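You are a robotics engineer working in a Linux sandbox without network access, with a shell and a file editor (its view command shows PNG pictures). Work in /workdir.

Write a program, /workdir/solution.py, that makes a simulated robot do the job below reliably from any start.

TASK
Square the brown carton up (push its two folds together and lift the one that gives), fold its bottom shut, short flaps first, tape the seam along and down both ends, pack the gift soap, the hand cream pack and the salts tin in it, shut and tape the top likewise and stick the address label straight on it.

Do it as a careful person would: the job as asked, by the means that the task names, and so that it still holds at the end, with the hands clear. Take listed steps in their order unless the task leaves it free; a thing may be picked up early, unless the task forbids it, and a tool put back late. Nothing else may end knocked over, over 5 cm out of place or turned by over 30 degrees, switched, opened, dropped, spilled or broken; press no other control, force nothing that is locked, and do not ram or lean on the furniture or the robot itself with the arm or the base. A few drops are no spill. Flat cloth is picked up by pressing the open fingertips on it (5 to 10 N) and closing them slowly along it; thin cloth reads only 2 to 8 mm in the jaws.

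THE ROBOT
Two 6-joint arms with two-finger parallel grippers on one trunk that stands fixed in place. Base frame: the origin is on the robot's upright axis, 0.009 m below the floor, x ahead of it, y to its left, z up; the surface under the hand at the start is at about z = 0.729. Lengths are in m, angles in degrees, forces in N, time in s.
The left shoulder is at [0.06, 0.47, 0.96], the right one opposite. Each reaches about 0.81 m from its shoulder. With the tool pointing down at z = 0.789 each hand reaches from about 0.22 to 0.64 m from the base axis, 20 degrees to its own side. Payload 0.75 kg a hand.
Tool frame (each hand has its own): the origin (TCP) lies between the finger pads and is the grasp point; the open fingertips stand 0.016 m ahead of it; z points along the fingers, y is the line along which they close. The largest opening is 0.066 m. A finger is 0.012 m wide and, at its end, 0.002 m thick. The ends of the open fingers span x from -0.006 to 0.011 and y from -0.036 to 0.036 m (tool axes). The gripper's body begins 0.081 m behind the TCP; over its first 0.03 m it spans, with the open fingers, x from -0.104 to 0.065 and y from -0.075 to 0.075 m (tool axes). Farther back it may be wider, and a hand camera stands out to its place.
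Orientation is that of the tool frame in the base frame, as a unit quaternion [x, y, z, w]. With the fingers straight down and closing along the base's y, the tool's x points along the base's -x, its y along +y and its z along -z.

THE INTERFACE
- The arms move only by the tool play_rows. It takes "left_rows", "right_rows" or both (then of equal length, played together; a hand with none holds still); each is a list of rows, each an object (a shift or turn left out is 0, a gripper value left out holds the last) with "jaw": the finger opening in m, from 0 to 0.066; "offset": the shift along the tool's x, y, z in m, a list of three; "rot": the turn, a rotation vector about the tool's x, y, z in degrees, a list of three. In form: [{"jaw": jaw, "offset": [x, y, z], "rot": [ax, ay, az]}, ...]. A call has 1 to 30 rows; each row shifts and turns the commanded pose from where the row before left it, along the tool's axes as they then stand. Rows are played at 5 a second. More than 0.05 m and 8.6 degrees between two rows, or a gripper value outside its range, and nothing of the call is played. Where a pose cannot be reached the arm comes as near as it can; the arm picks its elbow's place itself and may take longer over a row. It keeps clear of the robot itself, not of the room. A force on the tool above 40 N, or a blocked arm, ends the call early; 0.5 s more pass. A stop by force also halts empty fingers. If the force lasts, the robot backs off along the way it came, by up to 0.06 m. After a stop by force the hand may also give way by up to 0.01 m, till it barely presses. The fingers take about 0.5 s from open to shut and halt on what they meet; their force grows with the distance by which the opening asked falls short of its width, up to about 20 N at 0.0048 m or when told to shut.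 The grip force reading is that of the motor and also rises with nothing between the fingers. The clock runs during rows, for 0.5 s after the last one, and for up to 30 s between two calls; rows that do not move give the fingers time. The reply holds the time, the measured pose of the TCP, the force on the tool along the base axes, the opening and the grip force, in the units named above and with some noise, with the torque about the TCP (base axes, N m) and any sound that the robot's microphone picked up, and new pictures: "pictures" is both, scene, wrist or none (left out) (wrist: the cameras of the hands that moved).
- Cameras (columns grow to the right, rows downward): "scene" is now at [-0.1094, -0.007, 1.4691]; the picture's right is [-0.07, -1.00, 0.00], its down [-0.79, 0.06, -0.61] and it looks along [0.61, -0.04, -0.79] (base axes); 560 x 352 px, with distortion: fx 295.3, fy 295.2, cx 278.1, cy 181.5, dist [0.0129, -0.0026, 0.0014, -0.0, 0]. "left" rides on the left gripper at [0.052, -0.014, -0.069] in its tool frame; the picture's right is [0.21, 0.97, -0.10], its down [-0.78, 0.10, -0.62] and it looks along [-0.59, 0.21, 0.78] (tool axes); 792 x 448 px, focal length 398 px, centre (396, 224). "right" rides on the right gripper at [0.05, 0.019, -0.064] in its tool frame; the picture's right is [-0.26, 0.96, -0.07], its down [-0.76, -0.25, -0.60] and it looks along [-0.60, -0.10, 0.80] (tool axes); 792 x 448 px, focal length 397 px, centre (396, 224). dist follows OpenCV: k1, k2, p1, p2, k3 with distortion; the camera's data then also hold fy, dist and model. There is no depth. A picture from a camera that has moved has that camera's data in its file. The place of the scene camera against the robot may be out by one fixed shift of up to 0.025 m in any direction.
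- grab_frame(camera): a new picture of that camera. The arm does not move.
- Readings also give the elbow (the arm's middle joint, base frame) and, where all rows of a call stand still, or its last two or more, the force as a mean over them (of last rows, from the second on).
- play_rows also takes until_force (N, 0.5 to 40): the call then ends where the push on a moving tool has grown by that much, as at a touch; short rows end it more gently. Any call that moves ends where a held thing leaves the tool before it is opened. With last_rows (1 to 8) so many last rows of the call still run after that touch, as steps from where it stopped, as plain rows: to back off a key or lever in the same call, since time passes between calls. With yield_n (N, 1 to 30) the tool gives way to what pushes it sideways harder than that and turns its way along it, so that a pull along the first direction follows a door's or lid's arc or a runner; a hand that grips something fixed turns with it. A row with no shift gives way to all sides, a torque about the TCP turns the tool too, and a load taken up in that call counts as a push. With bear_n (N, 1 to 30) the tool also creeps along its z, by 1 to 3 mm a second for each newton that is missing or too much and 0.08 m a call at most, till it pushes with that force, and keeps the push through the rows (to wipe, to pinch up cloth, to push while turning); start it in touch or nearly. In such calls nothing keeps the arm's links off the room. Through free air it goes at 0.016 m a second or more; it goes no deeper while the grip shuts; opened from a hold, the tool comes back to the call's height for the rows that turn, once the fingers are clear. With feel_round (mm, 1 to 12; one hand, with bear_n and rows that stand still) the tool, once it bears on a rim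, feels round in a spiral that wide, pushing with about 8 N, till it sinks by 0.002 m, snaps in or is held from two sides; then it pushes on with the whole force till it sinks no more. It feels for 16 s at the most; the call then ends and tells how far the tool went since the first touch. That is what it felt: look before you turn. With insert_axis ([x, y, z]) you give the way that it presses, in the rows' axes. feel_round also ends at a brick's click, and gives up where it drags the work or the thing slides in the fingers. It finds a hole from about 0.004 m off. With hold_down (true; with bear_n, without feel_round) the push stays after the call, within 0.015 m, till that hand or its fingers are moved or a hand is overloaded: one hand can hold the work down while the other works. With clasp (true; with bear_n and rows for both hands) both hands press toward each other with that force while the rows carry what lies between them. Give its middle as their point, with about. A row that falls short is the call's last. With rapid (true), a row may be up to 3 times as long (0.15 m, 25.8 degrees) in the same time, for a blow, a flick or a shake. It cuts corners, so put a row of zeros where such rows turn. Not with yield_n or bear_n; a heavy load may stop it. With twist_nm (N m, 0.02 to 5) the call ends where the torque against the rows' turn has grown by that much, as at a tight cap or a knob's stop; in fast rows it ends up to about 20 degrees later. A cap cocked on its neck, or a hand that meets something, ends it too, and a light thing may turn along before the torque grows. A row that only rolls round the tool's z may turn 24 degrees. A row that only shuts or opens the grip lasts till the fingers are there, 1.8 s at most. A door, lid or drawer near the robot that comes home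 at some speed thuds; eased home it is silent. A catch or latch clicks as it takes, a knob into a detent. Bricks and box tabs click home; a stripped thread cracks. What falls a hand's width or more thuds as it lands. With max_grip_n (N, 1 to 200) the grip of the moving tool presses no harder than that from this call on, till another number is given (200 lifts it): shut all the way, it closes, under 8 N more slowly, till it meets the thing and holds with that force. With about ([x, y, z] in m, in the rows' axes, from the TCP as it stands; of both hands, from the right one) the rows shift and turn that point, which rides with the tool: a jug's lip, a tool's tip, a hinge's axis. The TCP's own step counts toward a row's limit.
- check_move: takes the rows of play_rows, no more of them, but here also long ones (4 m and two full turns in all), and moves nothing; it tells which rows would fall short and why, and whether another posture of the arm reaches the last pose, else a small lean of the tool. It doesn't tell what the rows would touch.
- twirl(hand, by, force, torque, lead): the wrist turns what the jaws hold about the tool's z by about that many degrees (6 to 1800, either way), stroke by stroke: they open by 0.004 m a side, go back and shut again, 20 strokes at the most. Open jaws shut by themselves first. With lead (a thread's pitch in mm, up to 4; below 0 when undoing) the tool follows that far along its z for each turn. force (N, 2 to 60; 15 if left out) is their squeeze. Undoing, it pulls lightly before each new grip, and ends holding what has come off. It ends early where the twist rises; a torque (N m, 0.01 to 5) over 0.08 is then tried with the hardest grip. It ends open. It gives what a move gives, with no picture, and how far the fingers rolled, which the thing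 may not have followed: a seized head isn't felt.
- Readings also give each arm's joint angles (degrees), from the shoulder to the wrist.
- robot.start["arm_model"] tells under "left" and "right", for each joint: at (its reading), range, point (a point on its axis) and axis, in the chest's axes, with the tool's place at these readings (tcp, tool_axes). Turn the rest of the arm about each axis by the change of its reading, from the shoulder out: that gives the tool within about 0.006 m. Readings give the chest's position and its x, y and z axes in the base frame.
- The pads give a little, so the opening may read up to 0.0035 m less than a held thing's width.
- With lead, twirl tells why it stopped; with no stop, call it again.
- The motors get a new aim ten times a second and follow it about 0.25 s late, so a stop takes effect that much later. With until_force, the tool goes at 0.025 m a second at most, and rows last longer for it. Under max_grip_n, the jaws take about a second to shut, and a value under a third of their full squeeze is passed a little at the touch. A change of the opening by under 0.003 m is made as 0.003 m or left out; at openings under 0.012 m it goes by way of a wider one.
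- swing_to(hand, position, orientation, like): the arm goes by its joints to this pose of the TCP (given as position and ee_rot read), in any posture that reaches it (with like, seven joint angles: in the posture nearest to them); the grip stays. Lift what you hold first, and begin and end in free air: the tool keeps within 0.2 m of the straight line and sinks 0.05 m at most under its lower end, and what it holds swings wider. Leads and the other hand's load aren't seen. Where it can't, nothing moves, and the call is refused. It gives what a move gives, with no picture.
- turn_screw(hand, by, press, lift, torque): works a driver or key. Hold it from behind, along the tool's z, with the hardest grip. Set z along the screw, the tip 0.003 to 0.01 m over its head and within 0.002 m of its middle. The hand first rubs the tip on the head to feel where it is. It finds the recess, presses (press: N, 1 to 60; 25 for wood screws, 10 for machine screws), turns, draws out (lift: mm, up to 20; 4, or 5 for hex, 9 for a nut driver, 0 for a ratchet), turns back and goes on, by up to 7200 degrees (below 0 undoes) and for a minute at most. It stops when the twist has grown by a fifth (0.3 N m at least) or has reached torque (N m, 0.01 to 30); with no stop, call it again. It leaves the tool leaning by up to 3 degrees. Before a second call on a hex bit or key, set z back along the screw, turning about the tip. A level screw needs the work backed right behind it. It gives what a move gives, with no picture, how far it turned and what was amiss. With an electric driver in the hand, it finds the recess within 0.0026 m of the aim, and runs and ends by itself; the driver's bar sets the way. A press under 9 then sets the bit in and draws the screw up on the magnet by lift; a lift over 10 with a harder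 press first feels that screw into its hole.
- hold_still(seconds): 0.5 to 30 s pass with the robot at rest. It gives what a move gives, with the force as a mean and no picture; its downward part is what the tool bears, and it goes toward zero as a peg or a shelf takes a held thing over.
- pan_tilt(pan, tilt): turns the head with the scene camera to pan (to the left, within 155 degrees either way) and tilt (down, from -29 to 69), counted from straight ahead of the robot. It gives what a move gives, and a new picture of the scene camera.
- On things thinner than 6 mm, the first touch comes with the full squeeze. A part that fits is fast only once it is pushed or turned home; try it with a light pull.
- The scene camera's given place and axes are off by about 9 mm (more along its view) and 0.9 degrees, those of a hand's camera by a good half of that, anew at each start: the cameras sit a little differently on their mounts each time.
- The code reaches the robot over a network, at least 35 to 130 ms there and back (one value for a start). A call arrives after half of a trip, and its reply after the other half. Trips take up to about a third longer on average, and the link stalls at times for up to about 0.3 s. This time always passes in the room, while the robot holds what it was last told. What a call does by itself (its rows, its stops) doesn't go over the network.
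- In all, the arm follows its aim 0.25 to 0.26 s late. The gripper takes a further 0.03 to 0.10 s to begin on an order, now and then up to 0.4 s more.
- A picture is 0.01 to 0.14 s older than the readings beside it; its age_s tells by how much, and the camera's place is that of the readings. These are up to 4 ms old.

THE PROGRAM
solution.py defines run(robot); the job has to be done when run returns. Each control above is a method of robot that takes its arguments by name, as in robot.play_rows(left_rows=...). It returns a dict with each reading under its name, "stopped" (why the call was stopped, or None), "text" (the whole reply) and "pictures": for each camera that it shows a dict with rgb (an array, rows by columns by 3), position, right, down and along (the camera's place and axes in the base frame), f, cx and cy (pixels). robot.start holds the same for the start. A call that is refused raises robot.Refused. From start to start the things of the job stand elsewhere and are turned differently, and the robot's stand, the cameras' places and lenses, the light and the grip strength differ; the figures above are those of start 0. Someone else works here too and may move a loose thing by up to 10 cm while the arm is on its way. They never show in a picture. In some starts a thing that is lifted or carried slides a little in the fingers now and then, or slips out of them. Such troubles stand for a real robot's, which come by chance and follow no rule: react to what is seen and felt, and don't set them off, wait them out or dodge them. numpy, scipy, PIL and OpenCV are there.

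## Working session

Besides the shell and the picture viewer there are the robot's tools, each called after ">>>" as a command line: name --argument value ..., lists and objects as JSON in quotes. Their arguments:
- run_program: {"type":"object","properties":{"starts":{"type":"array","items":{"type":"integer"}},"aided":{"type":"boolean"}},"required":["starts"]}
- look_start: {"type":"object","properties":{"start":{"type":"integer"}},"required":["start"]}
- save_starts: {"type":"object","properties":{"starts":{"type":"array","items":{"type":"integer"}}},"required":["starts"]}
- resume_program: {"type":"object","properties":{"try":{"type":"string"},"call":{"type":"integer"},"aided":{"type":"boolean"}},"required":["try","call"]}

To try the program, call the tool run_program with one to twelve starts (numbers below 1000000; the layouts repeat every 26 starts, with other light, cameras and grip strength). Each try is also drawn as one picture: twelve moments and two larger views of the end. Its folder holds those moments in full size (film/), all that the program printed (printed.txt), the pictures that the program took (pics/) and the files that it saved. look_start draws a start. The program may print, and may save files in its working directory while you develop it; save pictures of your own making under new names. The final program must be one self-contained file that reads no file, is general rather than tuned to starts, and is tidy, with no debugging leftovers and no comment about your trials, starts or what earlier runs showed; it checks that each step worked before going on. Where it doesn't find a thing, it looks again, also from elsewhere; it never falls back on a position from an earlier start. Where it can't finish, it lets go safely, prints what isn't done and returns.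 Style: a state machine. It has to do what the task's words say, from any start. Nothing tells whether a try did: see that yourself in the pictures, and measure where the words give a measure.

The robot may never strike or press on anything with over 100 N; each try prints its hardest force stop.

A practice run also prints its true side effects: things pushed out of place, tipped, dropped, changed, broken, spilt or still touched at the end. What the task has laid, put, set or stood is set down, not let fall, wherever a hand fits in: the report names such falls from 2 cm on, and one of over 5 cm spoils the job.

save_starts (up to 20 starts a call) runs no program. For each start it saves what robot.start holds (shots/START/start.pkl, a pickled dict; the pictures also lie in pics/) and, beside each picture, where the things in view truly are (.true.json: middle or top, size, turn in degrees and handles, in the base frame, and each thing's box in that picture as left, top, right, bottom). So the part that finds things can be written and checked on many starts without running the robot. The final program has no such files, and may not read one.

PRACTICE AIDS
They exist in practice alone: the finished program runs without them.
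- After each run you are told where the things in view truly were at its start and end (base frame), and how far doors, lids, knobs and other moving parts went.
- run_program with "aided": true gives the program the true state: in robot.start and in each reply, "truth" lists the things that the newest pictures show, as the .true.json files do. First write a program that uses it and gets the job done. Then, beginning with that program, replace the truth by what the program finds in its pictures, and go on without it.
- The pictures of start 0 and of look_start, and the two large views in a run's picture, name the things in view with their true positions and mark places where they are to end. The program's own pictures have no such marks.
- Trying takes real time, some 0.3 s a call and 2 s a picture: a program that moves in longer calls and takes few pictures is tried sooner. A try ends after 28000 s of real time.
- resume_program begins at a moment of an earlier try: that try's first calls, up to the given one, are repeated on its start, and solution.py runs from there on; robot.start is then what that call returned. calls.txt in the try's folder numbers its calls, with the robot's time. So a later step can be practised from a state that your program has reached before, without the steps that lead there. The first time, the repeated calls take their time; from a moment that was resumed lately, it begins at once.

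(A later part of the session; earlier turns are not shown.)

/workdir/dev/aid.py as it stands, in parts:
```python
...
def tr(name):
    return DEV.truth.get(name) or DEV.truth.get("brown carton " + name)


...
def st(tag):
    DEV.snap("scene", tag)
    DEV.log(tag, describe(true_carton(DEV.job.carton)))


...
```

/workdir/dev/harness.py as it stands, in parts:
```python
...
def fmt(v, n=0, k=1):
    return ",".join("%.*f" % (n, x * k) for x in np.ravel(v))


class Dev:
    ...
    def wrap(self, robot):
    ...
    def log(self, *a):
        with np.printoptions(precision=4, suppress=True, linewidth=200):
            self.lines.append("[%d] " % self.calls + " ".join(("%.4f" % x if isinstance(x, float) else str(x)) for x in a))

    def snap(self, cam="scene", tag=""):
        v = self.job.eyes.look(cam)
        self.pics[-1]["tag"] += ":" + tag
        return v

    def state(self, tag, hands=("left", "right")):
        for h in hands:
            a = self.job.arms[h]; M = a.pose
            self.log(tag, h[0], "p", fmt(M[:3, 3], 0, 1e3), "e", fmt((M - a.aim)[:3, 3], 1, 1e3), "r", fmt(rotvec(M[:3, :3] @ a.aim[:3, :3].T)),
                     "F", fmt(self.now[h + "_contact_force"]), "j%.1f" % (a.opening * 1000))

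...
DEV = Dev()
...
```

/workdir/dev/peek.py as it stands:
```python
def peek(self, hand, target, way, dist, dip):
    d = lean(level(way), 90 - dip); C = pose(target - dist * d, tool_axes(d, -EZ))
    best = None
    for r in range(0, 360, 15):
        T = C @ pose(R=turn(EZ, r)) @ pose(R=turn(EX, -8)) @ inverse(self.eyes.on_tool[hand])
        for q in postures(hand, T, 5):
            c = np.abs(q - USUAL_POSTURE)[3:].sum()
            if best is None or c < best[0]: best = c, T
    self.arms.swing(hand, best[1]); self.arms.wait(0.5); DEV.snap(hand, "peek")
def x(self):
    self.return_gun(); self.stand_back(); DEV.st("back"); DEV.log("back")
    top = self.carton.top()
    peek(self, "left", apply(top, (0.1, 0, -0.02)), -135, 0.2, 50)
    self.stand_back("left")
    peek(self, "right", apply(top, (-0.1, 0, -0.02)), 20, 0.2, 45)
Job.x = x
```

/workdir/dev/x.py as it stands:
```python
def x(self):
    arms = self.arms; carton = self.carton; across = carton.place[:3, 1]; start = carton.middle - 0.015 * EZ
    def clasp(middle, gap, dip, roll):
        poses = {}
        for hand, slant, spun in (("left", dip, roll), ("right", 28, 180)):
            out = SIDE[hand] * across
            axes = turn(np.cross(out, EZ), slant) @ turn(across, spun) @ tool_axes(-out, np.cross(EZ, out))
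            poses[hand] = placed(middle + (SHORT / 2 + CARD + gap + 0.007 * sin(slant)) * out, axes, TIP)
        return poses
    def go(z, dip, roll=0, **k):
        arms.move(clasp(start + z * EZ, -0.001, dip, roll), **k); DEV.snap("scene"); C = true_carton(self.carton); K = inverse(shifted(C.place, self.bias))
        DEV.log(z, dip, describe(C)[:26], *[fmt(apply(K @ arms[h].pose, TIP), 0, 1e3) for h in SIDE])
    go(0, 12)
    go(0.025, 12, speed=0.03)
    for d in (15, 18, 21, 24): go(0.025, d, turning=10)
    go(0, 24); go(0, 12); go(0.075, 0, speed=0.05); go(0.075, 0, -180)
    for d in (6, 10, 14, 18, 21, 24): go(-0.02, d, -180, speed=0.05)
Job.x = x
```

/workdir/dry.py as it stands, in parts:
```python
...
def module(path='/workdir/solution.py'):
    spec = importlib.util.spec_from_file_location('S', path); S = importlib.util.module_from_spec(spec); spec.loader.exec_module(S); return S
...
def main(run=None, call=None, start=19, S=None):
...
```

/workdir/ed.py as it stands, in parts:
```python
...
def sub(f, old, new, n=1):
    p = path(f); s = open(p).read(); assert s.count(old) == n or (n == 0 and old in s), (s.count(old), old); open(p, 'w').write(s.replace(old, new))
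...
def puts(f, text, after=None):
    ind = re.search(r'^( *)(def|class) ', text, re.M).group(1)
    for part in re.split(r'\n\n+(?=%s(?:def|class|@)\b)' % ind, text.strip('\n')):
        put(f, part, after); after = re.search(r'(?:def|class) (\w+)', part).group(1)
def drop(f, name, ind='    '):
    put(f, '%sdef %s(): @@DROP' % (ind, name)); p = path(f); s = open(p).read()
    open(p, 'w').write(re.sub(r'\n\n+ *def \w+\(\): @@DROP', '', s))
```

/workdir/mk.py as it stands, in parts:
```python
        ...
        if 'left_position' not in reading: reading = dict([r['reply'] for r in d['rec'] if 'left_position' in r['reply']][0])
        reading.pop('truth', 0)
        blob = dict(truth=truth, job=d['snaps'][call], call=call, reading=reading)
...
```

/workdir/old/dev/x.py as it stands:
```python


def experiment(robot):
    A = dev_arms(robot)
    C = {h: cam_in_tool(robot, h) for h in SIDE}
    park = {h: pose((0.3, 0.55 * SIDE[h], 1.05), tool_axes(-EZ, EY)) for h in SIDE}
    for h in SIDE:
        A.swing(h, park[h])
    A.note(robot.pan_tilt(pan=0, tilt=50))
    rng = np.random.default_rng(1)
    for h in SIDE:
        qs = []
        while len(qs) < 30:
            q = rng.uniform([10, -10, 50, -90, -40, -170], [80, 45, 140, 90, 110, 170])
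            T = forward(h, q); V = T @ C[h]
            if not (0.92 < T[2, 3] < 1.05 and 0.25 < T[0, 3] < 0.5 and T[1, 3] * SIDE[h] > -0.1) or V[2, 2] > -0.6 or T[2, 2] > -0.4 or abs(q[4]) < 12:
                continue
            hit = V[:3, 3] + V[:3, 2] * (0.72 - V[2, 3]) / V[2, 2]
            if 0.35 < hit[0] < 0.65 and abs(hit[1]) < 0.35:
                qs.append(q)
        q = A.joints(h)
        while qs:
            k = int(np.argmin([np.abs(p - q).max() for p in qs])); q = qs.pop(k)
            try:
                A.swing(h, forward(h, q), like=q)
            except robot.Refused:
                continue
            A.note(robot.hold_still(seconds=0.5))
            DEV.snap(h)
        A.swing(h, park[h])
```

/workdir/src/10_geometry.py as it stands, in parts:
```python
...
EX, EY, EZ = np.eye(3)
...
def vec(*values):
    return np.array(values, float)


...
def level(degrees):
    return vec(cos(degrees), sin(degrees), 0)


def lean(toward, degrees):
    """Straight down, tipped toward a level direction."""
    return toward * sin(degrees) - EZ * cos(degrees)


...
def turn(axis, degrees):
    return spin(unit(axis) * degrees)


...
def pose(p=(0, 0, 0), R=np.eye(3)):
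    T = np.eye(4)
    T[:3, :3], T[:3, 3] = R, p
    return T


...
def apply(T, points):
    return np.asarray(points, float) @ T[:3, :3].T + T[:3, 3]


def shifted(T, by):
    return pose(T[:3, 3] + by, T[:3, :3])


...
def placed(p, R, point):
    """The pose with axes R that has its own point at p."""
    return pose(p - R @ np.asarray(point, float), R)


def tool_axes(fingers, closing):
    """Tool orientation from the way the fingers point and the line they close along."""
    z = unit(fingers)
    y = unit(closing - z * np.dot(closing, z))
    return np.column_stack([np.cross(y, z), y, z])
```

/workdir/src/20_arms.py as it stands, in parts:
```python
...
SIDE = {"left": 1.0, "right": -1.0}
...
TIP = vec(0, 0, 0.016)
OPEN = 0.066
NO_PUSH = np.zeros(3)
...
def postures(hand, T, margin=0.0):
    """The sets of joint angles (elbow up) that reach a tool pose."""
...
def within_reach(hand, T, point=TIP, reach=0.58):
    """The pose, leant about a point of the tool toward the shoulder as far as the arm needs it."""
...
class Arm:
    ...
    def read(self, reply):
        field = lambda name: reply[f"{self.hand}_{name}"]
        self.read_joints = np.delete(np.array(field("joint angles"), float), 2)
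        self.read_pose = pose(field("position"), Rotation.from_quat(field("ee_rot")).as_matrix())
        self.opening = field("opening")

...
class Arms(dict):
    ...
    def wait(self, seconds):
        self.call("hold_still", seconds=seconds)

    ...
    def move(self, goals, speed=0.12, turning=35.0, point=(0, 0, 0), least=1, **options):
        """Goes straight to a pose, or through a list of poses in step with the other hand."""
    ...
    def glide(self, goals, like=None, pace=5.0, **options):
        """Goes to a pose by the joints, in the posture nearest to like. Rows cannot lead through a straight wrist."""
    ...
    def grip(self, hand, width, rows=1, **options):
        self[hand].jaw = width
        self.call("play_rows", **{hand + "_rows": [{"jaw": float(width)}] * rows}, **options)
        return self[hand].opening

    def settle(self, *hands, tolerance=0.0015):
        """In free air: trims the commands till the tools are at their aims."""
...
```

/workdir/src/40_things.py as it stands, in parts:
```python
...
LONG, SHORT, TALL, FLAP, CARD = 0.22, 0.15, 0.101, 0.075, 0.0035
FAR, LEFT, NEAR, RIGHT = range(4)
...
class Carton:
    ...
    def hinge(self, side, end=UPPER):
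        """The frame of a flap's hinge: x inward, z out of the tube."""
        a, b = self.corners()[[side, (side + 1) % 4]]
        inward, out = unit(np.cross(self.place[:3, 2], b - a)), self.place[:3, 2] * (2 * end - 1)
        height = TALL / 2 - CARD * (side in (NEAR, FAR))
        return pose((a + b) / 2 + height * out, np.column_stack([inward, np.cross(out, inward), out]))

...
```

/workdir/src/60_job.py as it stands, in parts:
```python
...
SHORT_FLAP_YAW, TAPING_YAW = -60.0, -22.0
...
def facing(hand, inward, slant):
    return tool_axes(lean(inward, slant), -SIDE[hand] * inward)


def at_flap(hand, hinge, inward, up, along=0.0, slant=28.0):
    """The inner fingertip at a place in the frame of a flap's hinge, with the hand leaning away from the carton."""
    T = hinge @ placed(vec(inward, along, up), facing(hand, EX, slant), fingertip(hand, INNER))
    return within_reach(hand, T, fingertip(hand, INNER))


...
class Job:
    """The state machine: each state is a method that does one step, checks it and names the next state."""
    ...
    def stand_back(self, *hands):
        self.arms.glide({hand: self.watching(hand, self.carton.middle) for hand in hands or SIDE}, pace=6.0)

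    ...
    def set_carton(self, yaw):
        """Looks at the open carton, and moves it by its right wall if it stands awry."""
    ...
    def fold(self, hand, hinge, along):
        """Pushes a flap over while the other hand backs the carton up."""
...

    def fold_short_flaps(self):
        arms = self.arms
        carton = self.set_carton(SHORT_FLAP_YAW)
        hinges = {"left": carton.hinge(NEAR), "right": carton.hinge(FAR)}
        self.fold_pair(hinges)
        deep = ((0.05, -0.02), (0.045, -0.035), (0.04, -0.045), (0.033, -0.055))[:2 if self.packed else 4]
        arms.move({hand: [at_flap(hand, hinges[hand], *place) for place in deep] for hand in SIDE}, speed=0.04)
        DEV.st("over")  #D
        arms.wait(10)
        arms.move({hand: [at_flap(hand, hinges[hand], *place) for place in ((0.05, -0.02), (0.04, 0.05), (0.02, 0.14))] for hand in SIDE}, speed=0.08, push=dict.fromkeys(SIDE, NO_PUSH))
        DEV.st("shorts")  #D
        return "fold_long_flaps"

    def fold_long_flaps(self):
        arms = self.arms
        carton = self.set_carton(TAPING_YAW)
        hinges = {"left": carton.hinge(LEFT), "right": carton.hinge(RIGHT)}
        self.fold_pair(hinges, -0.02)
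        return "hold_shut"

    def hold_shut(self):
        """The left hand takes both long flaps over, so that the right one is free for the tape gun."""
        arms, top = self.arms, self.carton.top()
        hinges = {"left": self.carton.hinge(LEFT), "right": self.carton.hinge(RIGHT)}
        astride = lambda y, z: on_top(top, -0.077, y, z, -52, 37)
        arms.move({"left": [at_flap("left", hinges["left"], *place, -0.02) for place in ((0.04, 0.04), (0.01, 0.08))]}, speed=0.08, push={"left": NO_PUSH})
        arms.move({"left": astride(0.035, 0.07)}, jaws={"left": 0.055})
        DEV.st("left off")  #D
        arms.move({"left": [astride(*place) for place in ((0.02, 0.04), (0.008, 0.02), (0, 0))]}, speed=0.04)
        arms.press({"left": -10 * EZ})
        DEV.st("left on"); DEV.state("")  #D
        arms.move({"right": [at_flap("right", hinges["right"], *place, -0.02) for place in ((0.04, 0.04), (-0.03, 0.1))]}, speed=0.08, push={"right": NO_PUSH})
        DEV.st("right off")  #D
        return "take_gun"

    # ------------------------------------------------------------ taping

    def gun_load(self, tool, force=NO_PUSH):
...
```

>>> resume_program --try "runs/061_start1" --call 260 --aided true

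```text
start 1: the program ran to its end; ended at 583 s after 111 calls; force stops 0; side effects: none; picture: runs/066_start1/film.png
truly, at the start (base frame, m): brown carton middle [0.419, 0.038, 0.722], turned -95.0 degrees; gift soap middle [0.273, 0.364, 0.741], turned 58.0 degrees; brown carton inside top [0.375, 0.042, 0.799], turned -95.0 degrees; hand cream pack middle [0.344, 0.342, 0.744], turned -108.0 degrees; salts tin middle [0.418, 0.321, 0.748], turned 140.0 degrees; address label middle [0.447, -0.451, 0.804], turned -88.0 degrees; order tray middle [0.355, 0.344, 0.726], turned -114.0 degrees; brown carton back bottom flap middle [0.319, -0.104, 0.731], turned to 0.0 degrees (shut 90.0, open 0.0); carton leaflet middle [0.697, 0.323, 0.853], turned -83.0 degrees; brown carton back wall middle [0.407, -0.111, 0.731], turned to 178.0 degrees (shut 90.0, open 0.0); brown carton front bottom flap middle [0.331, 0.045, 0.722], turned to 0.0 degrees (shut 90.0, open 0.0); brown carton left bottom flap middle [0.338, 0.08, 0.729], turned to 0.0 degrees (shut 90.0, open 0.0); brown carton left wall middle [0.422, 0.073, 0.729], turned to 2.0 degrees (shut 90.0, open 0.0); brown carton left top flap middle [0.507, 0.066, 0.729], turned to 0.0 degrees (shut 90.0, open 0.0); brown carton back top flap middle [0.496, -0.118, 0.731], turned to 0.0 degrees (shut 90.0, open 0.0); brown carton front top flap middle [0.508, 0.031, 0.722], turned to 0.0 degrees (shut 90.0, open 0.0)
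truly, at the end (base frame, m): brown carton middle [0.408, 0.081, 0.773], turned -23.0 degrees; gift soap middle [0.422, -0.031, 0.743], turned 91.0 degrees; brown carton inside top [0.378, 0.01, 0.728], turned -23.0 degrees; hand cream pack middle [0.36, 0.0, 0.745], turned 95.0 degrees; address label middle [0.447, -0.451, 0.804], turned -88.0 degrees; brown carton back top flap middle [0.354, -0.063, 0.862], turned to 0.4 degrees (shut 90.0, open 0.0); brown carton front top flap middle [0.407, 0.08, 0.862], turned to 1.0 degrees (shut 90.0, open 0.0); brown carton left top flap middle [0.278, 0.052, 0.858], turned to 0.0 degrees (shut 90.0, open 0.0); brown carton right top flap middle [0.484, -0.034, 0.858], turned to -0.0 degrees (shut 90.0, open 0.0); brown carton back wall middle [0.354, -0.063, 0.773], turned to 92.6 degrees (shut 90.0, open 0.0); brown carton left wall middle [0.278, 0.052, 0.773], turned to 87.4 degrees (shut 90.0, open 0.0); brown carton right wall middle [0.484, -0.035, 0.773], turned to 87.4 degrees (shut 90.0, open 0.0); brown carton back bottom flap middle [0.369, -0.028, 0.722], turned to 90.2 degrees (shut 90.0, open 0.0); brown carton front bottom flap middle [0.393, 0.046, 0.722], turned to 90.2 degrees (shut 90.0, open 0.0); brown carton right bottom flap middle [0.448, -0.021, 0.726], turned to 89.9 degrees (shut 90.0, open 0.0); red tape gun middle [0.44, -0.305, 0.757], turned -1.0 degrees
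truly, parts that move: brown carton back bottom flap turns from 90 (shut) to 0 (open) degrees: 0 at the start, 0 to 90.3 on the way, 90.2 at the end; brown carton back wall turns from 90 (shut) to 0 (open) degrees: 178 at the start, 92.6 to 178 on the way, 92.6 at the end; brown carton front bottom flap turns from 90 (shut) to 0 (open) degrees: 0 at the start, 0 to 90.3 on the way, 90.2 at the end; brown carton left bottom flap turns from 90 (shut) to 0 (open) degrees: 0 at the start, 0 to 90 on the way, 89.9 at the end; brown carton left wall turns from 90 (shut) to 0 (open) degrees: 2 at the start, 2 to 87.4 on the way, 87.4 at the end; brown carton left top flap turns from 90 (shut) to 0 (open) degrees: 0 at the start, 0 to 0 on the way, 0 at the end; brown carton back top flap turns from 90 (shut) to 0 (open) degrees: 0 at the start, 0 to 0.8 on the way, 0.4 at the end; brown carton front top flap turns from 90 (shut) to 0 (open) degrees: 0 at the start, 0 to 1 on the way, 1 at the end
```

```bash
cd /workdir && ./lg l 130
```

```text
260 == turn_over t=408
264 seen 395,-12,849 y-24 t0 a93 FLNR 90,90,90,90
268 settle l p 439,86,837 e -0.1,-0.2,0.1 r -0,0,-0 F -2,1,5 j65.9
268 settle r p 351,-111,841 e -0.5,-0.8,0.2 r -0,-0,0 F -5,-5,6 j0.0
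271 clasp 396,-11,847 y-23 t0 a93 FLNR 90,90,90,90
271  l p 433,75,834 e -0.1,0.6,-3.0 r 0,0,0 F -4,14,4 j65.9
271  r p 357,-99,840 e 0.1,-0.5,-1.4 r -0,0,-0 F -12,-16,5 j0.0
274 lift 379,6,916 y-24 t0 a93 FLNR 90,90,90,90
274  l p 417,92,899 e -0.8,1.2,-7.1 r 0,0,-0 F 19,3,-10 j65.9
274  r p 342,-83,912 e 0.7,-1.1,-1.7 r -0,0,-1 F -5,-12,-11 j0.0
276 roll 363,13,901 y-33 t0 a93 FLNR 90,90,90,90
278 roll 377,7,883 y-24 t1 a87
280 low 382,9,790 y-23 t2 a87
280  l p 420,93,813 e 1.5,2.0,-0.3 r -0,0,0 F -7,15,6 j65.9
280  r p 342,-80,822 e 1.0,1.8,3.8 r 1,-0,0 F -11,-14,8 j0.0
283 down 384,7,773 y-23 t0 a87
283  l p 422,92,790 e 3.3,0.7,1.3 r -0,-1,0 F -4,3,7 j65.9
283  r p 343,-81,795 e 2.0,0.6,1.3 r 0,-0,-0 F -3,-5,4 j0.0
286 turned 384,7,773 y-23 t0 a87
286 == pack t=450
291 seen 384,7,775 y-23 t0 a87
295 settle l p 425,323,804 e 1.2,0.2,0.1 r -0,-0,-0 F -2,1,2 j65.9
298 salts shut hand 9,-2,22 box -94,304 foot 5 tilt 0 j51.4
300 salts up hand 9,-2,23 box -97,304 foot 92 tilt 1 j51.4
304 settle l p 309,-1,820 e -1.2,0.1,-0.8 r -0,0,0 F -7,8,2 j51.4
305 salts in hand 11,-1,22 box -69,-39 foot 51 tilt 0 j51.4
306  384,7,773 y-23 t0 a87
308 salts down hand 11,-0,22 box -71,-38 foot 8 tilt 0 j51.4
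309  384,7,773 y-23 t0 a87
309  l p 306,2,776 e -0.5,1.2,-1.5 r -0,0,-0 F 3,-0,5 j51.4
313 salts left hand 102,-30,178 box -75,-37 foot 8 tilt 0 j65.9
314  381,9,773 y-23 t0 a87
314 == pack t=492
318 seen 381,9,775 y-23 t0 a87
323 settle l p 268,356,790 e -0.4,-0.7,-0.3 r -0,0,0 F 8,-2,-9 j65.9
326 gift  shut hand 15,-2,11 box -239,285 foot 6 tilt 0 j53.0
328 gift  up hand 15,-3,12 box -242,283 foot 95 tilt 0 j53.0
333 settle l p 414,-37,807 e 1.0,0.5,0.4 r 0,0,-0 F -1,-1,-4 j53.0
334 gift  in hand 17,1,11 box 44,-21 foot 51 tilt 1 j53.0
335  381,9,773 y-23 t0 a87
337 gift  down hand 17,1,12 box 47,-20 foot 8 tilt 0 j53.0
338  381,9,773 y-23 t0 a87
338  l p 417,-37,763 e 1.5,0.8,-0.4 r 0,-0,-0 F -11,11,6 j53.0
342 gift  left hand 95,20,175 box 47,-20 foot 8 tilt 0 j65.0
343  381,9,773 y-23 t0 a87
343 == pack t=535
347 seen 381,9,775 y-23 t0 a87
351 settle l p 348,350,795 e 1.3,-0.0,-0.6 r -0,-0,-0 F 1,-2,6 j65.0
354 hand  shut hand 15,3,13 box -165,293 foot 5 tilt 0 j38.1
356 hand  up hand 15,3,13 box -167,293 foot 95 tilt 1 j38.2
361 settle l p 359,-10,813 e -0.5,0.2,0.5 r -0,0,-0 F -6,8,2 j38.2
362 hand  in hand 18,0,13 box -18,-16 foot 53 tilt 0 j38.2
363  381,9,773 y-23 t0 a87
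365 hand  down hand 18,0,12 box -18,-16 foot 10 tilt 0 j38.1
366  381,9,773 y-23 t0 a87
366  l p 359,-9,770 e 0.1,0.3,0.0 r -0,-0,-0 F 1,-0,5 j38.1
370 hand  left hand 97,-1,181 box -16,-16 foot 4 tilt 4 j65.9
371  381,9,773 y-23 t0 a87
371 == fold_short_flaps t=583
```

```bash
cd /workdir; ./mk.py -r 66 fold_short_flaps -s take_label --dry aid
```

```text
resume runs/066_start1 371
dry  518 take_label
```

>>> resume_program --try "runs/066_start1" --call 371 --aided true

```text
start 1: the program ran to its end; ended at 705 s after 64 calls; force stops 1, the hardest at 40 N; side effects: parcel back is still touched; parcel front top is still touched; picture: runs/067_start1/film.png
truly, at the start (base frame, m): brown carton middle [0.419, 0.038, 0.722], turned -95.0 degrees; gift soap middle [0.273, 0.364, 0.741], turned 58.0 degrees; brown carton inside top [0.375, 0.042, 0.799], turned -95.0 degrees; hand cream pack middle [0.344, 0.342, 0.744], turned -108.0 degrees; salts tin middle [0.418, 0.321, 0.748], turned 140.0 degrees; address label middle [0.447, -0.451, 0.804], turned -88.0 degrees; order tray middle [0.355, 0.344, 0.726], turned -114.0 degrees; brown carton back bottom flap middle [0.319, -0.104, 0.731], turned to 0.0 degrees (shut 90.0, open 0.0); carton leaflet middle [0.697, 0.323, 0.853], turned -83.0 degrees; brown carton back wall middle [0.407, -0.111, 0.731], turned to 178.0 degrees (shut 90.0, open 0.0); brown carton front bottom flap middle [0.331, 0.045, 0.722], turned to 0.0 degrees (shut 90.0, open 0.0); brown carton left bottom flap middle [0.338, 0.08, 0.729], turned to 0.0 degrees (shut 90.0, open 0.0); brown carton left wall middle [0.422, 0.073, 0.729], turned to 2.0 degrees (shut 90.0, open 0.0); brown carton left top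 flap middle [0.507, 0.066, 0.729], turned to 0.0 degrees (shut 90.0, open 0.0); brown carton back top flap middle [0.496, -0.118, 0.731], turned to 0.0 degrees (shut 90.0, open 0.0); brown carton front top flap middle [0.508, 0.031, 0.722], turned to 0.0 degrees (shut 90.0, open 0.0)
truly, at the end (base frame, m): brown carton middle [0.434, 0.048, 0.773], turned -25.0 degrees; gift soap middle [0.444, -0.063, 0.743], turned 88.0 degrees; hand cream pack middle [0.382, -0.032, 0.745], turned 93.0 degrees; address label middle [0.447, -0.451, 0.804], turned -88.0 degrees; brown carton front top flap middle [0.432, 0.042, 0.861], turned to 9.2 degrees (shut 90.0, open 0.0); brown carton back wall middle [0.373, -0.093, 0.773], turned to 91.5 degrees (shut 90.0, open 0.0); brown carton back top flap middle [0.373, -0.094, 0.862], turned to -1.3 degrees (shut 90.0, open 0.0); brown carton right top flap middle [0.472, -0.055, 0.83], turned to 74.9 degrees (shut 90.0, open 0.0); brown carton left top flap middle [0.337, 0.009, 0.825], turned to 82.1 degrees (shut 90.0, open 0.0); brown carton right wall middle [0.505, -0.07, 0.773], turned to 88.5 degrees (shut 90.0, open 0.0); brown carton right bottom flap middle [0.47, -0.054, 0.726], turned to 89.8 degrees (shut 90.0, open 0.0); brown carton left wall middle [0.302, 0.024, 0.773], turned to 88.5 degrees (shut 90.0, open 0.0); red tape gun middle [0.44, -0.305, 0.757], turned -1.0 degrees; tape board middle [0.44, -0.381, 0.724], turned -88.0 degrees; order tray middle [0.355, 0.344, 0.726], turned -114.0 degrees; label feeder middle [0.473, -0.45, 0.766], turned -88.0 degrees
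truly, parts that move: brown carton back bottom flap turns from 90 (shut) to 0 (open) degrees: 0 at the start, 0 to 90.3 on the way, 90.2 at the end; brown carton back wall turns from 90 (shut) to 0 (open) degrees: 178 at the start, 91.5 to 178 on the way, 91.5 at the end; brown carton front bottom flap turns from 90 (shut) to 0 (open) degrees: 0 at the start, 0 to 90.3 on the way, 90.1 at the end; brown carton left bottom flap turns from 90 (shut) to 0 (open) degrees: 0 at the start, 0 to 89.9 on the way, 89.9 at the end; brown carton left wall turns from 90 (shut) to 0 (open) degrees: 2 at the start, 2 to 88.5 on the way, 88.5 at the end; brown carton left top flap turns from 90 (shut) to 0 (open) degrees: 0 at the start, 0 to 127.3 on the way, 82.1 at the end; brown carton back top flap turns from 90 (shut) to 0 (open) degrees: 0 at the start, -4 to 0.8 on the way, -1.3 at the end; brown carton front top flap turns from 90 (shut) to 0 (open) degrees: 0 at the start, 0 to 16.9 on the way, 9.2 at the end
ERR
```

```bash
cd /workdir && ./lg l 110 | grep -v "  [lr] p "
```

```text
371 == fold_short_flaps t=583
375 seen 381,9,775 y-23 t0 a87
382 set 389,-11,773 y-56 t0 a87
386 seen 389,-11,775 y-56 t0 a87
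390 ready 389,-11,773 y-56 t0 a87
397 folded 388,-11,773 y-56 t0 a87 FLNR -0,0,88,-1
405 folded 388,-11,773 y-56 t0 a87 FLNR 85,0,88,-1
407 over 388,-11,773 y-56 t0 a87 FLNR 124,0,126,-1
410 shorts 388,-11,773 y-56 t0 a87 FLNR 75,0,84,-1
410 == fold_long_flaps t=656
414 seen 388,-11,775 y-56 t0 a87 FLNR 75,0,84,-1
422 set 394,-16,773 y-25 t0 a87 FLNR 75,0,84,-1
426 seen 394,-16,775 y-25 t0 a87 FLNR 75,0,84,-1
429 ready 394,-14,773 y-24 t0 a87 FLNR 75,0,84,-1
435 STOPPED stopped in row 4 (left hand): the force on the tool passed its limit at 40 N (the readings are f
435 TROUBLE fold_long_flaps:847 fold_pair:826 fold:815 move:310 play:295 Trouble('stopped in row 4 (left han
```

View /workdir/runs/067_start1/film.png

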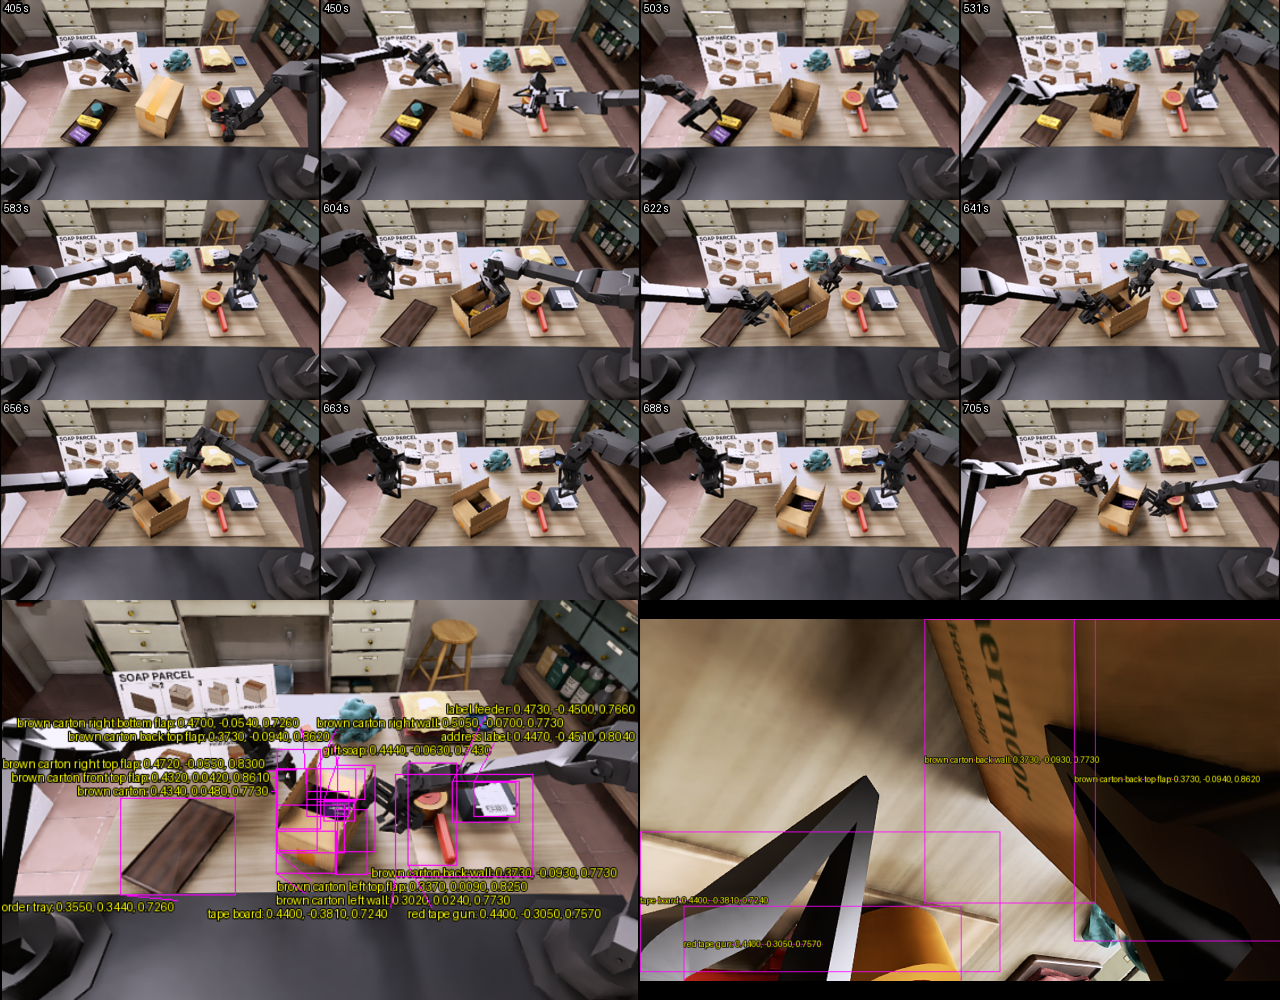

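```bash
cd /workdir && ./py - <<'E'
from ed import *
drop(60,'fold_pair')
puts(60,'''
    def fold_short_flaps(self):
        """Folds both short flaps in, and on past level for a while, so that they spring back to about level."""
        arms = self.arms
        carton = self.set_carton(SHORT_FLAP_YAW)
        near, far = carton.hinge(NEAR), carton.hinge(FAR)
        left, right = lambda *place: at_flap("left", near, *place), lambda *place: at_flap("right", far, *place)
        arms.glide({"left": left(-0.025, 0.1), "right": right(-0.025, 0.1)})
        arms.move({"left": left(-0.015, 0.058), "right": [right(-0.02, 0.05), right(-0.014, -0.012), right(-0.006, -0.012)]}, speed=0.06)
        self.fold("left", near, 0.0)
        arms.move({"right": [right(-0.02, -0.005), right(-0.015, 0.058)]}, speed=0.08)
        self.fold("right", far, 0.0)
        deep = (0.05, -0.02), (0.045, -0.035), (0.04, -0.046), (0.033, -0.055)
        arms.move({"left": [left(*place) for place in deep[:2 if self.packed else 4]],
                   "right": [right(*place) for place in deep[:3 if self.packed else 4]]}, speed=0.04)
        DEV.st("over")  #D
        arms.wait(14)
        out = (0.05, -0.02), (0.04, 0.05), (0.02, 0.14)
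        arms.move({"left": [left(*place) for place in out], "right": [right(*place) for place in out]}, speed=0.08, push=dict.fromkeys(SIDE, NO_PUSH))
        DEV.st("shorts")  #D
        return "fold_long_flaps"

    def fold_long_flaps(self):
        """For the first flap the right hand straddles the second: it backs the wall and keeps the near short flap down."""
        arms = self.arms
        carton = self.set_carton(TAPING_YAW)
        left, right = carton.hinge(LEFT), carton.hinge(RIGHT)
        straddle = lambda out, up: within_reach("right", right @ placed(vec(-CARD - out, 0.048, up), facing("right", EX, 3), TIP - 0.02 * EY))
        arms.glide({"left": at_flap("left", left, -0.025, 0.1, -0.035), "right": straddle(0.015, 0.1)}, jaws={"right": 0.04})
        arms.move({"left": at_flap("left", left, -0.015, 0.058, -0.035), "right": [straddle(0.015, 0.04), straddle(0.01, -0.01), straddle(0, -0.01)]}, speed=0.06)
        DEV.st("ready")  #D
        self.fold("left", left, -0.035)
        arms.move({"right": [straddle(0.012, 0.0), straddle(0.015, 0.1)]}, speed=0.08)
        arms.move({"right": [at_flap("right", right, -0.025, 0.1), at_flap("right", right, -0.015, 0.058)]}, speed=0.08, jaws={"right": OPEN})
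        self.fold("right", right, 0.0)
        return "hold_shut"
''')
sub(60,'''at_flap("left", hinges["left"], *place, -0.02)''','''at_flap("left", self.carton.hinge(LEFT), *place, -0.035)''')
sub(60,'''at_flap("right", hinges["right"], *place, -0.02)''','''at_flap("right", self.carton.hinge(RIGHT), *place)''')
sub(60,'''        hinges = {"left": self.carton.hinge(LEFT), "right": self.carton.hinge(RIGHT)}
''','')
E
./mk.py -r 66 fold_short_flaps -s take_label --dry aid
```

```text
resume runs/066_start1 371
dry  518 take_label
```

>>> resume_program --try "runs/066_start1" --call 371 --aided true

```text
start 1: the program ran to its end; ended at 838 s after 155 calls; force stops 0; side effects: none; picture: runs/068_start1/film.png
truly, at the start (base frame, m): brown carton middle [0.419, 0.038, 0.722], turned -95.0 degrees; gift soap middle [0.273, 0.364, 0.741], turned 58.0 degrees; brown carton inside top [0.375, 0.042, 0.799], turned -95.0 degrees; hand cream pack middle [0.344, 0.342, 0.744], turned -108.0 degrees; salts tin middle [0.418, 0.321, 0.748], turned 140.0 degrees; address label middle [0.447, -0.451, 0.804], turned -88.0 degrees; order tray middle [0.355, 0.344, 0.726], turned -114.0 degrees; brown carton back bottom flap middle [0.319, -0.104, 0.731], turned to 0.0 degrees (shut 90.0, open 0.0); carton leaflet middle [0.697, 0.323, 0.853], turned -83.0 degrees; brown carton back wall middle [0.407, -0.111, 0.731], turned to 178.0 degrees (shut 90.0, open 0.0); brown carton front bottom flap middle [0.331, 0.045, 0.722], turned to 0.0 degrees (shut 90.0, open 0.0); brown carton left bottom flap middle [0.338, 0.08, 0.729], turned to 0.0 degrees (shut 90.0, open 0.0); brown carton left wall middle [0.422, 0.073, 0.729], turned to 2.0 degrees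 (shut 90.0, open 0.0); brown carton left top flap middle [0.507, 0.066, 0.729], turned to 0.0 degrees (shut 90.0, open 0.0); brown carton back top flap middle [0.496, -0.118, 0.731], turned to 0.0 degrees (shut 90.0, open 0.0); brown carton front top flap middle [0.508, 0.031, 0.722], turned to 0.0 degrees (shut 90.0, open 0.0)
truly, at the end (base frame, m): brown carton middle [0.426, 0.056, 0.773], turned -25.0 degrees; address label middle [0.447, -0.451, 0.804], turned -88.0 degrees; brown carton front top flap middle [0.41, 0.022, 0.823], turned to 90.3 degrees (shut 90.0, open 0.0); brown carton left top flap middle [0.33, 0.018, 0.82], turned to 90.0 degrees (shut 90.0, open 0.0); red tape gun middle [0.446, -0.306, 0.757], turned -3.0 degrees; brown carton back top flap middle [0.382, -0.051, 0.823], turned to 90.3 degrees (shut 90.0, open 0.0); brown carton left wall middle [0.295, 0.033, 0.773], turned to 87.4 degrees (shut 90.0, open 0.0); brown carton right top flap middle [0.462, -0.048, 0.82], turned to 90.0 degrees (shut 90.0, open 0.0); tape board middle [0.44, -0.381, 0.724], turned -88.0 degrees; label feeder middle [0.473, -0.45, 0.766], turned -88.0 degrees; brown carton back wall middle [0.366, -0.085, 0.773], turned to 92.6 degrees (shut 90.0, open 0.0); brown carton right wall middle [0.497, -0.063, 0.773], turned to 87.4 degrees (shut 90.0, open 0.0); order tray middle [0.355, 0.344, 0.726], turned -114.0 degrees; carton leaflet middle [0.697, 0.323, 0.853], turned -83.0 degrees; cedar block middle [0.792, 0.033, 0.731], turned 118.0 degrees
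truly, parts that move: brown carton back bottom flap turns from 90 (shut) to 0 (open) degrees: 0 at the start, 0 to 90.2 on the way, 90 at the end; brown carton back wall turns from 90 (shut) to 0 (open) degrees: 178 at the start, 92.6 to 178 on the way, 92.6 at the end; brown carton front bottom flap turns from 90 (shut) to 0 (open) degrees: 0 at the start, 0 to 90.2 on the way, 90 at the end; brown carton left bottom flap turns from 90 (shut) to 0 (open) degrees: 0 at the start, 0 to 89.9 on the way, 89.9 at the end; brown carton left wall turns from 90 (shut) to 0 (open) degrees: 2 at the start, 2 to 87.4 on the way, 87.4 at the end; brown carton left top flap turns from 90 (shut) to 0 (open) degrees: 0 at the start, 0 to 127.3 on the way, 90 at the end; brown carton back top flap turns from 90 (shut) to 0 (open) degrees: 0 at the start, -3.9 to 90.3 on the way, 90.3 at the end; brown carton front top flap turns from 90 (shut) to 0 (open) degrees: 0 at the start, 0 to 90.3 on the way, 90.3 at the end
```

```bash
cd /workdir && ./lg l 110 | grep -v "  [lr] p "
```

```text
371 == fold_short_flaps t=583
375 seen 381,9,775 y-23 t0 a87
382 set 389,-11,773 y-56 t0 a87
386 seen 389,-11,775 y-56 t0 a87
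396 folded 389,-11,773 y-56 t0 a87 FLNR -0,0,88,-1
404 folded 389,-11,773 y-56 t0 a87 FLNR 84,0,88,-1
406 over 389,-11,773 y-56 t0 a87 FLNR 135,0,127,-1
409 shorts 389,-11,773 y-56 t0 a87 FLNR 82,0,84,-1
409 == fold_long_flaps t=660
413 seen 389,-11,775 y-56 t0 a87 FLNR 82,0,84,-1
421 set 393,-16,773 y-25 t0 a87 FLNR 82,0,83,-1
425 seen 393,-16,775 y-25 t0 a87 FLNR 82,0,83,-1
428 ready 393,-15,773 y-25 t0 a87 FLNR 82,0,93,-1
435 folded 395,-14,773 y-26 t0 a87 FLNR 89,85,92,-1
444 folded 396,-15,773 y-26 t0 a87 FLNR 90,86,90,86
444 == hold_shut t=722
447 left off 396,-15,773 y-26 t0 a87 FLNR 90,51,89,87
450 left on 396,-15,773 y-26 t0 a87 FLNR 90,90,90,90
452 right off 396,-15,773 y-26 t0 a87 FLNR 90,90,90,90
452 == take_gun t=734
456 seen 396,-15,775 y-26 t0 a87 FLNR 90,90,90,90
461 shut roller 317,-230,-69 slip 2,2,2 0,-0,-1 j21.9 
464 up roller 316,-229,50 slip 3,2,4 -2,10,-1 j21.8 
464 == tape t=753
472 136,-50,8 f0,0 roller 137,2,-46 slip 1,-2,-1 -2,10,-1 j21.8 
475 settle r p 528,-74,958 e 0.4,-1.1,-0.6 r 0,0,-0 F -1,-1,0 j21.8
477 126,-50,8 f6,-2 roller 127,-2,-56 slip 1,-1,-1 -2,10,2 j22.1 rip
478 heard snap, rip
479 126,-8,8 f6,-4 roller 127,0,-14 slip 2,-1,-2 -2,10,3 j22.2  rip
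481 128,20,8 f0,0 roller 126,-7,8 slip 2,-1,-2 -2,10,-0 j21.8 
483 102,19,8 f0,0 roller 105,-1,13 slip 1,-3,-2 -2,10,-0 j21.8 rip
486 settle r p 496,-57,1030 e -0.8,1.4,2.3 r 0,0,0 F 3,2,-13 j21.8
488 102,12,8 f0,7 roller 99,-3,12 slip 2,-1,-2 -2,9,-0 j21.8 
489 heard rip, rip, rip
490 -5,12,5 f0,7 roller -7,-4,13 slip 2,-2,-1 -2,10,-0 j21.8  rip
495 aside 396,-15,773 y-26 t0 a87 FLNR 90,90,90,90
499 heard rip, rip, rip, rip
500 -75,12,57 f0,7 roller -83,-4,13 slip 2,0,-0 -2,10,-0 j21.8  rip
502 -108,12,57 f0,7 roller -126,-6,-0 slip 2,0,-0 -2,9,-1 j21.8 rip
504 -136,14,57 f0,0 roller -140,0,25 slip 2,0,-1 -2,10,-1 j21.8 
506 -132,-12,57 f0,0 roller -134,3,3 slip 3,1,-0 -2,9,-0 j21.8 
507 settle r p 160,104,941 e -0.1,0.0,0.5 r 1,-0,0 F -0,-4,-1 j21.8
509 -126,-12,57 f-7,0 roller -127,4,-21 slip 3,1,-1 -2,11,-5 j22.7 rip
510 heard rip, snap, rip
511 -126,-55,57 f-7,0 roller -127,2,-60 slip 3,1,0 -2,10,-5 j22.7  rip
512 heard rip, snap
513 -126,-55,45 f-6,0 roller -129,-0,-67 slip 3,1,-0 -2,10,-7 j22.9 snap
515 -146,-55,38 f0,0 roller -154,1,-70 slip 3,1,-0 -2,10,-6 j22.9 
517 taped 396,-15,773 y-26 t0 a87 FLNR 90,90,90,90
517 == return_gun t=818
522 hover roller 321,-234,-19 slip 8,3,2 -2,11,-3 j22.2 
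526 == take_label t=838
```

```bash
cd /workdir && ./py - <<'E'
s=open('dev/peek.py').read(); i=s.index('def x(self)')
open('dev/peek.py','w').write(s[:i])
open('dev/x.py','w').write('''def x(self):
    self.stand_back(); DEV.st("back"); DEV.snap("left"); DEV.snap("right")
    top = self.carton.top()
    peek(self, "left", apply(top, (0.1, 0, -0.03)), -135, 0.2, 45)
    self.stand_back("left")
    peek(self, "right", apply(top, (-0.1, 0, -0.02)), 30, 0.2, 50)
    peek(self, "right", apply(self.gun, (0.09, -0.02, 0)), 0, 0.25, 88)
    L = vec(*tr("address label")["centre"])
    peek(self, "right", L - 0.03 * EX, 60, 0.2, 35)
    peek(self, "right", L, 0, 0.22, 85)
Job.x = x
''')
E
./mk.py -r 68 take_label -f x --dry aid peek x
```

```text
resume runs/068_start1 526
dry  547 None
```

>>> resume_program --try "runs/068_start1" --call 526 --aided true

```text
start 1: the program ran to its end; ended at 870 s after 21 calls; force stops 0; side effects: none; picture: runs/069_start1/film.png
truly, at the start (base frame, m): brown carton middle [0.419, 0.038, 0.722], turned -95.0 degrees; gift soap middle [0.273, 0.364, 0.741], turned 58.0 degrees; brown carton inside top [0.375, 0.042, 0.799], turned -95.0 degrees; hand cream pack middle [0.344, 0.342, 0.744], turned -108.0 degrees; salts tin middle [0.418, 0.321, 0.748], turned 140.0 degrees; address label middle [0.447, -0.451, 0.804], turned -88.0 degrees; order tray middle [0.355, 0.344, 0.726], turned -114.0 degrees; brown carton back bottom flap middle [0.319, -0.104, 0.731], turned to 0.0 degrees (shut 90.0, open 0.0); carton leaflet middle [0.697, 0.323, 0.853], turned -83.0 degrees; brown carton back wall middle [0.407, -0.111, 0.731], turned to 178.0 degrees (shut 90.0, open 0.0); brown carton front bottom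 flap middle [0.331, 0.045, 0.722], turned to 0.0 degrees (shut 90.0, open 0.0); brown carton left bottom flap middle [0.338, 0.08, 0.729], turned to 0.0 degrees (shut 90.0, open 0.0); brown carton left wall middle [0.422, 0.073, 0.729], turned to 2.0 degrees (shut 90.0, open 0.0); brown carton left top flap middle [0.507, 0.066, 0.729], turned to 0.0 degrees (shut 90.0, open 0.0); brown carton back top flap middle [0.496, -0.118, 0.731], turned to 0.0 degrees (shut 90.0, open 0.0); brown carton front top flap middle [0.508, 0.031, 0.722], turned to 0.0 degrees (shut 90.0, open 0.0)
truly, at the end (base frame, m): brown carton middle [0.426, 0.056, 0.773], turned -25.0 degrees; address label middle [0.447, -0.451, 0.804], turned -88.0 degrees; label feeder middle [0.473, -0.45, 0.766], turned -88.0 degrees; tape board middle [0.44, -0.381, 0.724], turned -88.0 degrees; red tape gun middle [0.446, -0.306, 0.757], turned -3.0 degrees; order tray middle [0.355, 0.344, 0.726], turned -114.0 degrees; brown carton left top flap middle [0.33, 0.018, 0.82], turned to 90.0 degrees (shut 90.0, open 0.0); brown carton front top flap middle [0.41, 0.022, 0.823], turned to 90.3 degrees (shut 90.0, open 0.0); brown carton left wall middle [0.295, 0.033, 0.773], turned to 87.4 degrees (shut 90.0, open 0.0); brown carton back top flap middle [0.382, -0.051, 0.823], turned to 90.3 degrees (shut 90.0, open 0.0); brown carton back wall middle [0.366, -0.085, 0.773], turned to 92.6 degrees (shut 90.0, open 0.0); brown carton right top flap middle [0.462, -0.048, 0.82], turned to 90.0 degrees (shut 90.0, open 0.0); brown carton right wall middle [0.497, -0.063, 0.773], turned to 87.4 degrees (shut 90.0, open 0.0)
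truly, parts that move: brown carton back bottom flap turns from 90 (shut) to 0 (open) degrees: 0 at the start, 0 to 90.2 on the way, 90 at the end; brown carton back wall turns from 90 (shut) to 0 (open) degrees: 178 at the start, 92.6 to 178 on the way, 92.6 at the end; brown carton front bottom flap turns from 90 (shut) to 0 (open) degrees: 0 at the start, 0 to 90.2 on the way, 90 at the end; brown carton left bottom flap turns from 90 (shut) to 0 (open) degrees: 0 at the start, 0 to 0 on the way, 0 at the end; brown carton left wall turns from 90 (shut) to 0 (open) degrees: 2 at the start, 2 to 87.4 on the way, 87.4 at the end; brown carton left top flap turns from 90 (shut) to 0 (open) degrees: 0 at the start, 0 to 127.3 on the way, 90 at the end; brown carton back top flap turns from 90 (shut) to 0 (open) degrees: 0 at the start, -3.9 to 90.3 on the way, 90.3 at the end; brown carton front top flap turns from 90 (shut) to 0 (open) degrees: 0 at the start, 0 to 90.3 on the way, 90.3 at the end
```

```bash
cd /workdir && ./lg l 110 | grep -v "  [lr] p "; ./show.py l -t peek -c 2 -s 0.8
```

```text
526 == x t=838
528 back 396,-15,773 y-26 t0 a87 FLNR 90,90,90,90
```

View /workdir/tmp/a.png

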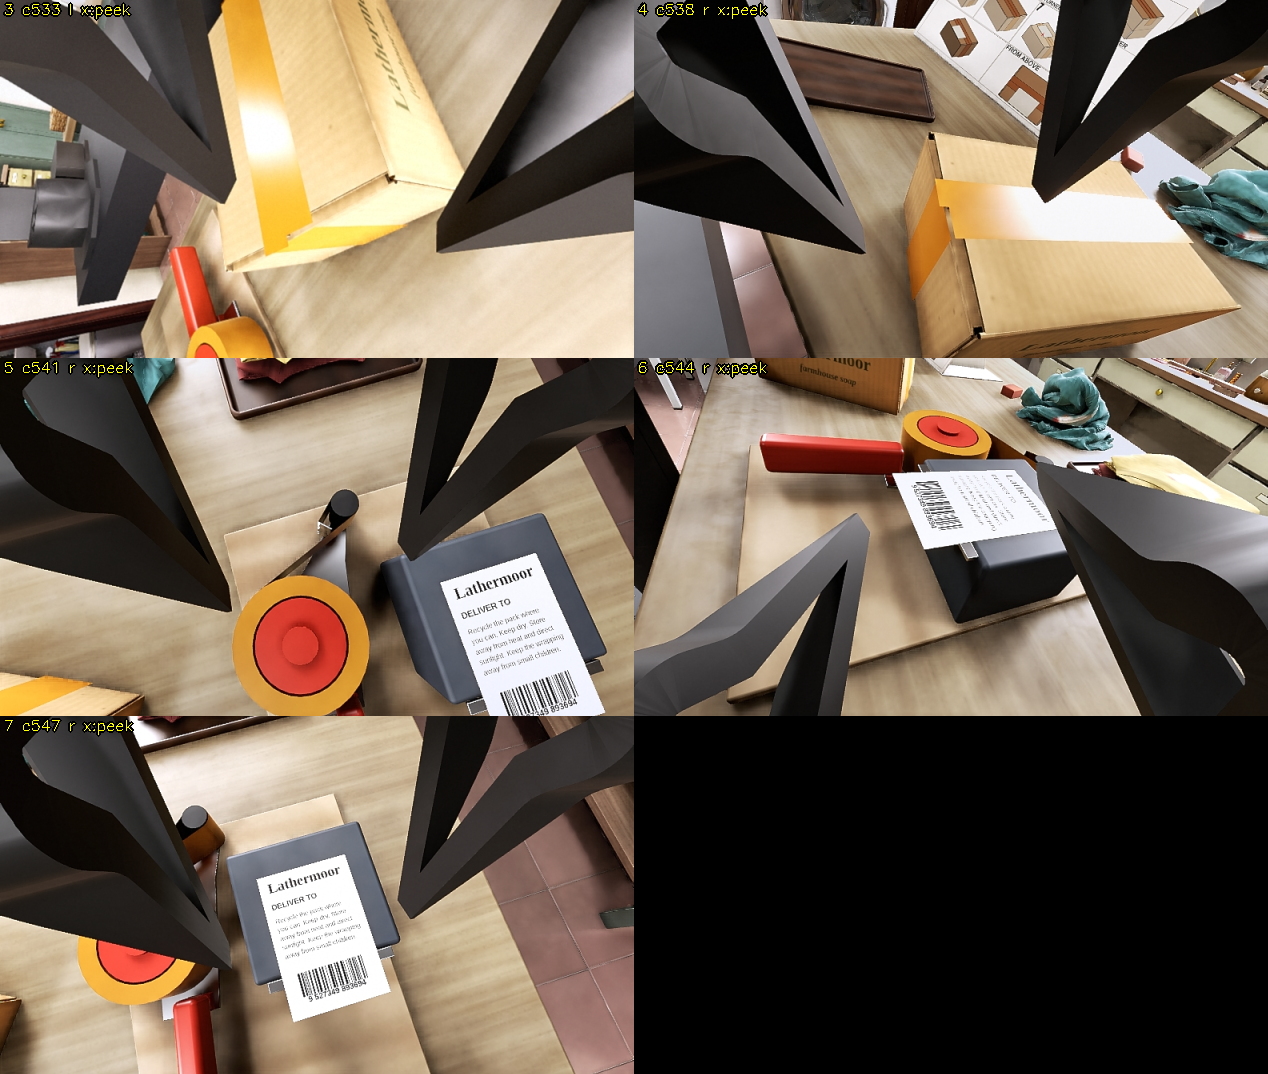

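```bash
cd /workdir
cat > dev/x.py <<'E'
def x(self):
    arms = self.arms
    self.stand_back()
    peek(self, "left", vec(0.70, 0.30, 0.85), 0, 0.22, 25)
    self.stand_back("left")
    t = tr("address label"); yaw = wrap(t["yaw"] + 90, 180); L = self.label = pose(t["centre"] + self.bias, turn(EZ, yaw))
    def at(back, up=0.0): return L @ placed(vec(-0.047, -0.02, up) - back * level(55), tool_axes(lean(level(55), 70), -EZ), TIP)
    DEV.log(*[fmt(q) for s in (1, -1) for q in postures("right", at(0) @ pose(R=turn(EZ, 90 - 90 * s)))])
    arms.glide({"right": at(0.05, 0.08)}, jaws={"right": 0.03})
    arms.move({"right": at(0.04, 0.004)}, speed=0.06); arms.settle("right"); DEV.snap("right", "a")
    arms.move({"right": at(0, 0.0)}, speed=0.03); DEV.snap("right", "b")
    arms.grip("right", 0, rows=3); DEV.snap("right", "c"); DEV.state("", ["right"]); DEV.log(tr("address label"))
    T = at(0)
    for d in ((-0.01, 0, 0.01), (-0.02, 0, 0.04), (-0.03, 0, 0.12)):
        arms.move({"right": shifted(T, L[:3, :3] @ d)}, speed=0.03); DEV.snap("right", "d"); DEV.log(tr("address label"))
    DEV.snap("scene", "d")
Job.x = x
E
./mk.py -r 68 take_label -f x --dry aid peek x; grep -v "^$" tmp/log.txt | head -0; ./py - <<'E'
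import dry
S=dry.module(); dry.main('68',526,S=S); print(*S.DEV.lines[:3],sep='\n')
E
```

```text
resume runs/068_start1 526
dry  546 None
dry  546 None
[526] == x t=838
[527] heard rip, snap
[528] heard rip, snap
```

```bash
cd /workdir && sed -i 's/70), -EZ)/70), EZ)/' dev/x.py && sed -i "s/reading.pop('truth', 0)/reading.pop('truth', 0); reading = {k: v for k, v in reading.items() if not k.startswith(('heard', 'stop')) and 'out of reach' not in k}/" mk.py && ./mk.py -r 68 take_label -f x aid peek x; ./py - <<'E'
import dry
S=dry.module(); dry.main('68',526,S=S); print(*S.DEV.lines[:2],sep='\n')
E
```

```text
resume runs/068_start1 526
dry  545 None
[526] == x t=838
[531] -37,35,132,82,71,-76 -37,35,132,-98,-71,104 -37,35,132,82,71,104 -37,35,132,-98,-71,-76
```

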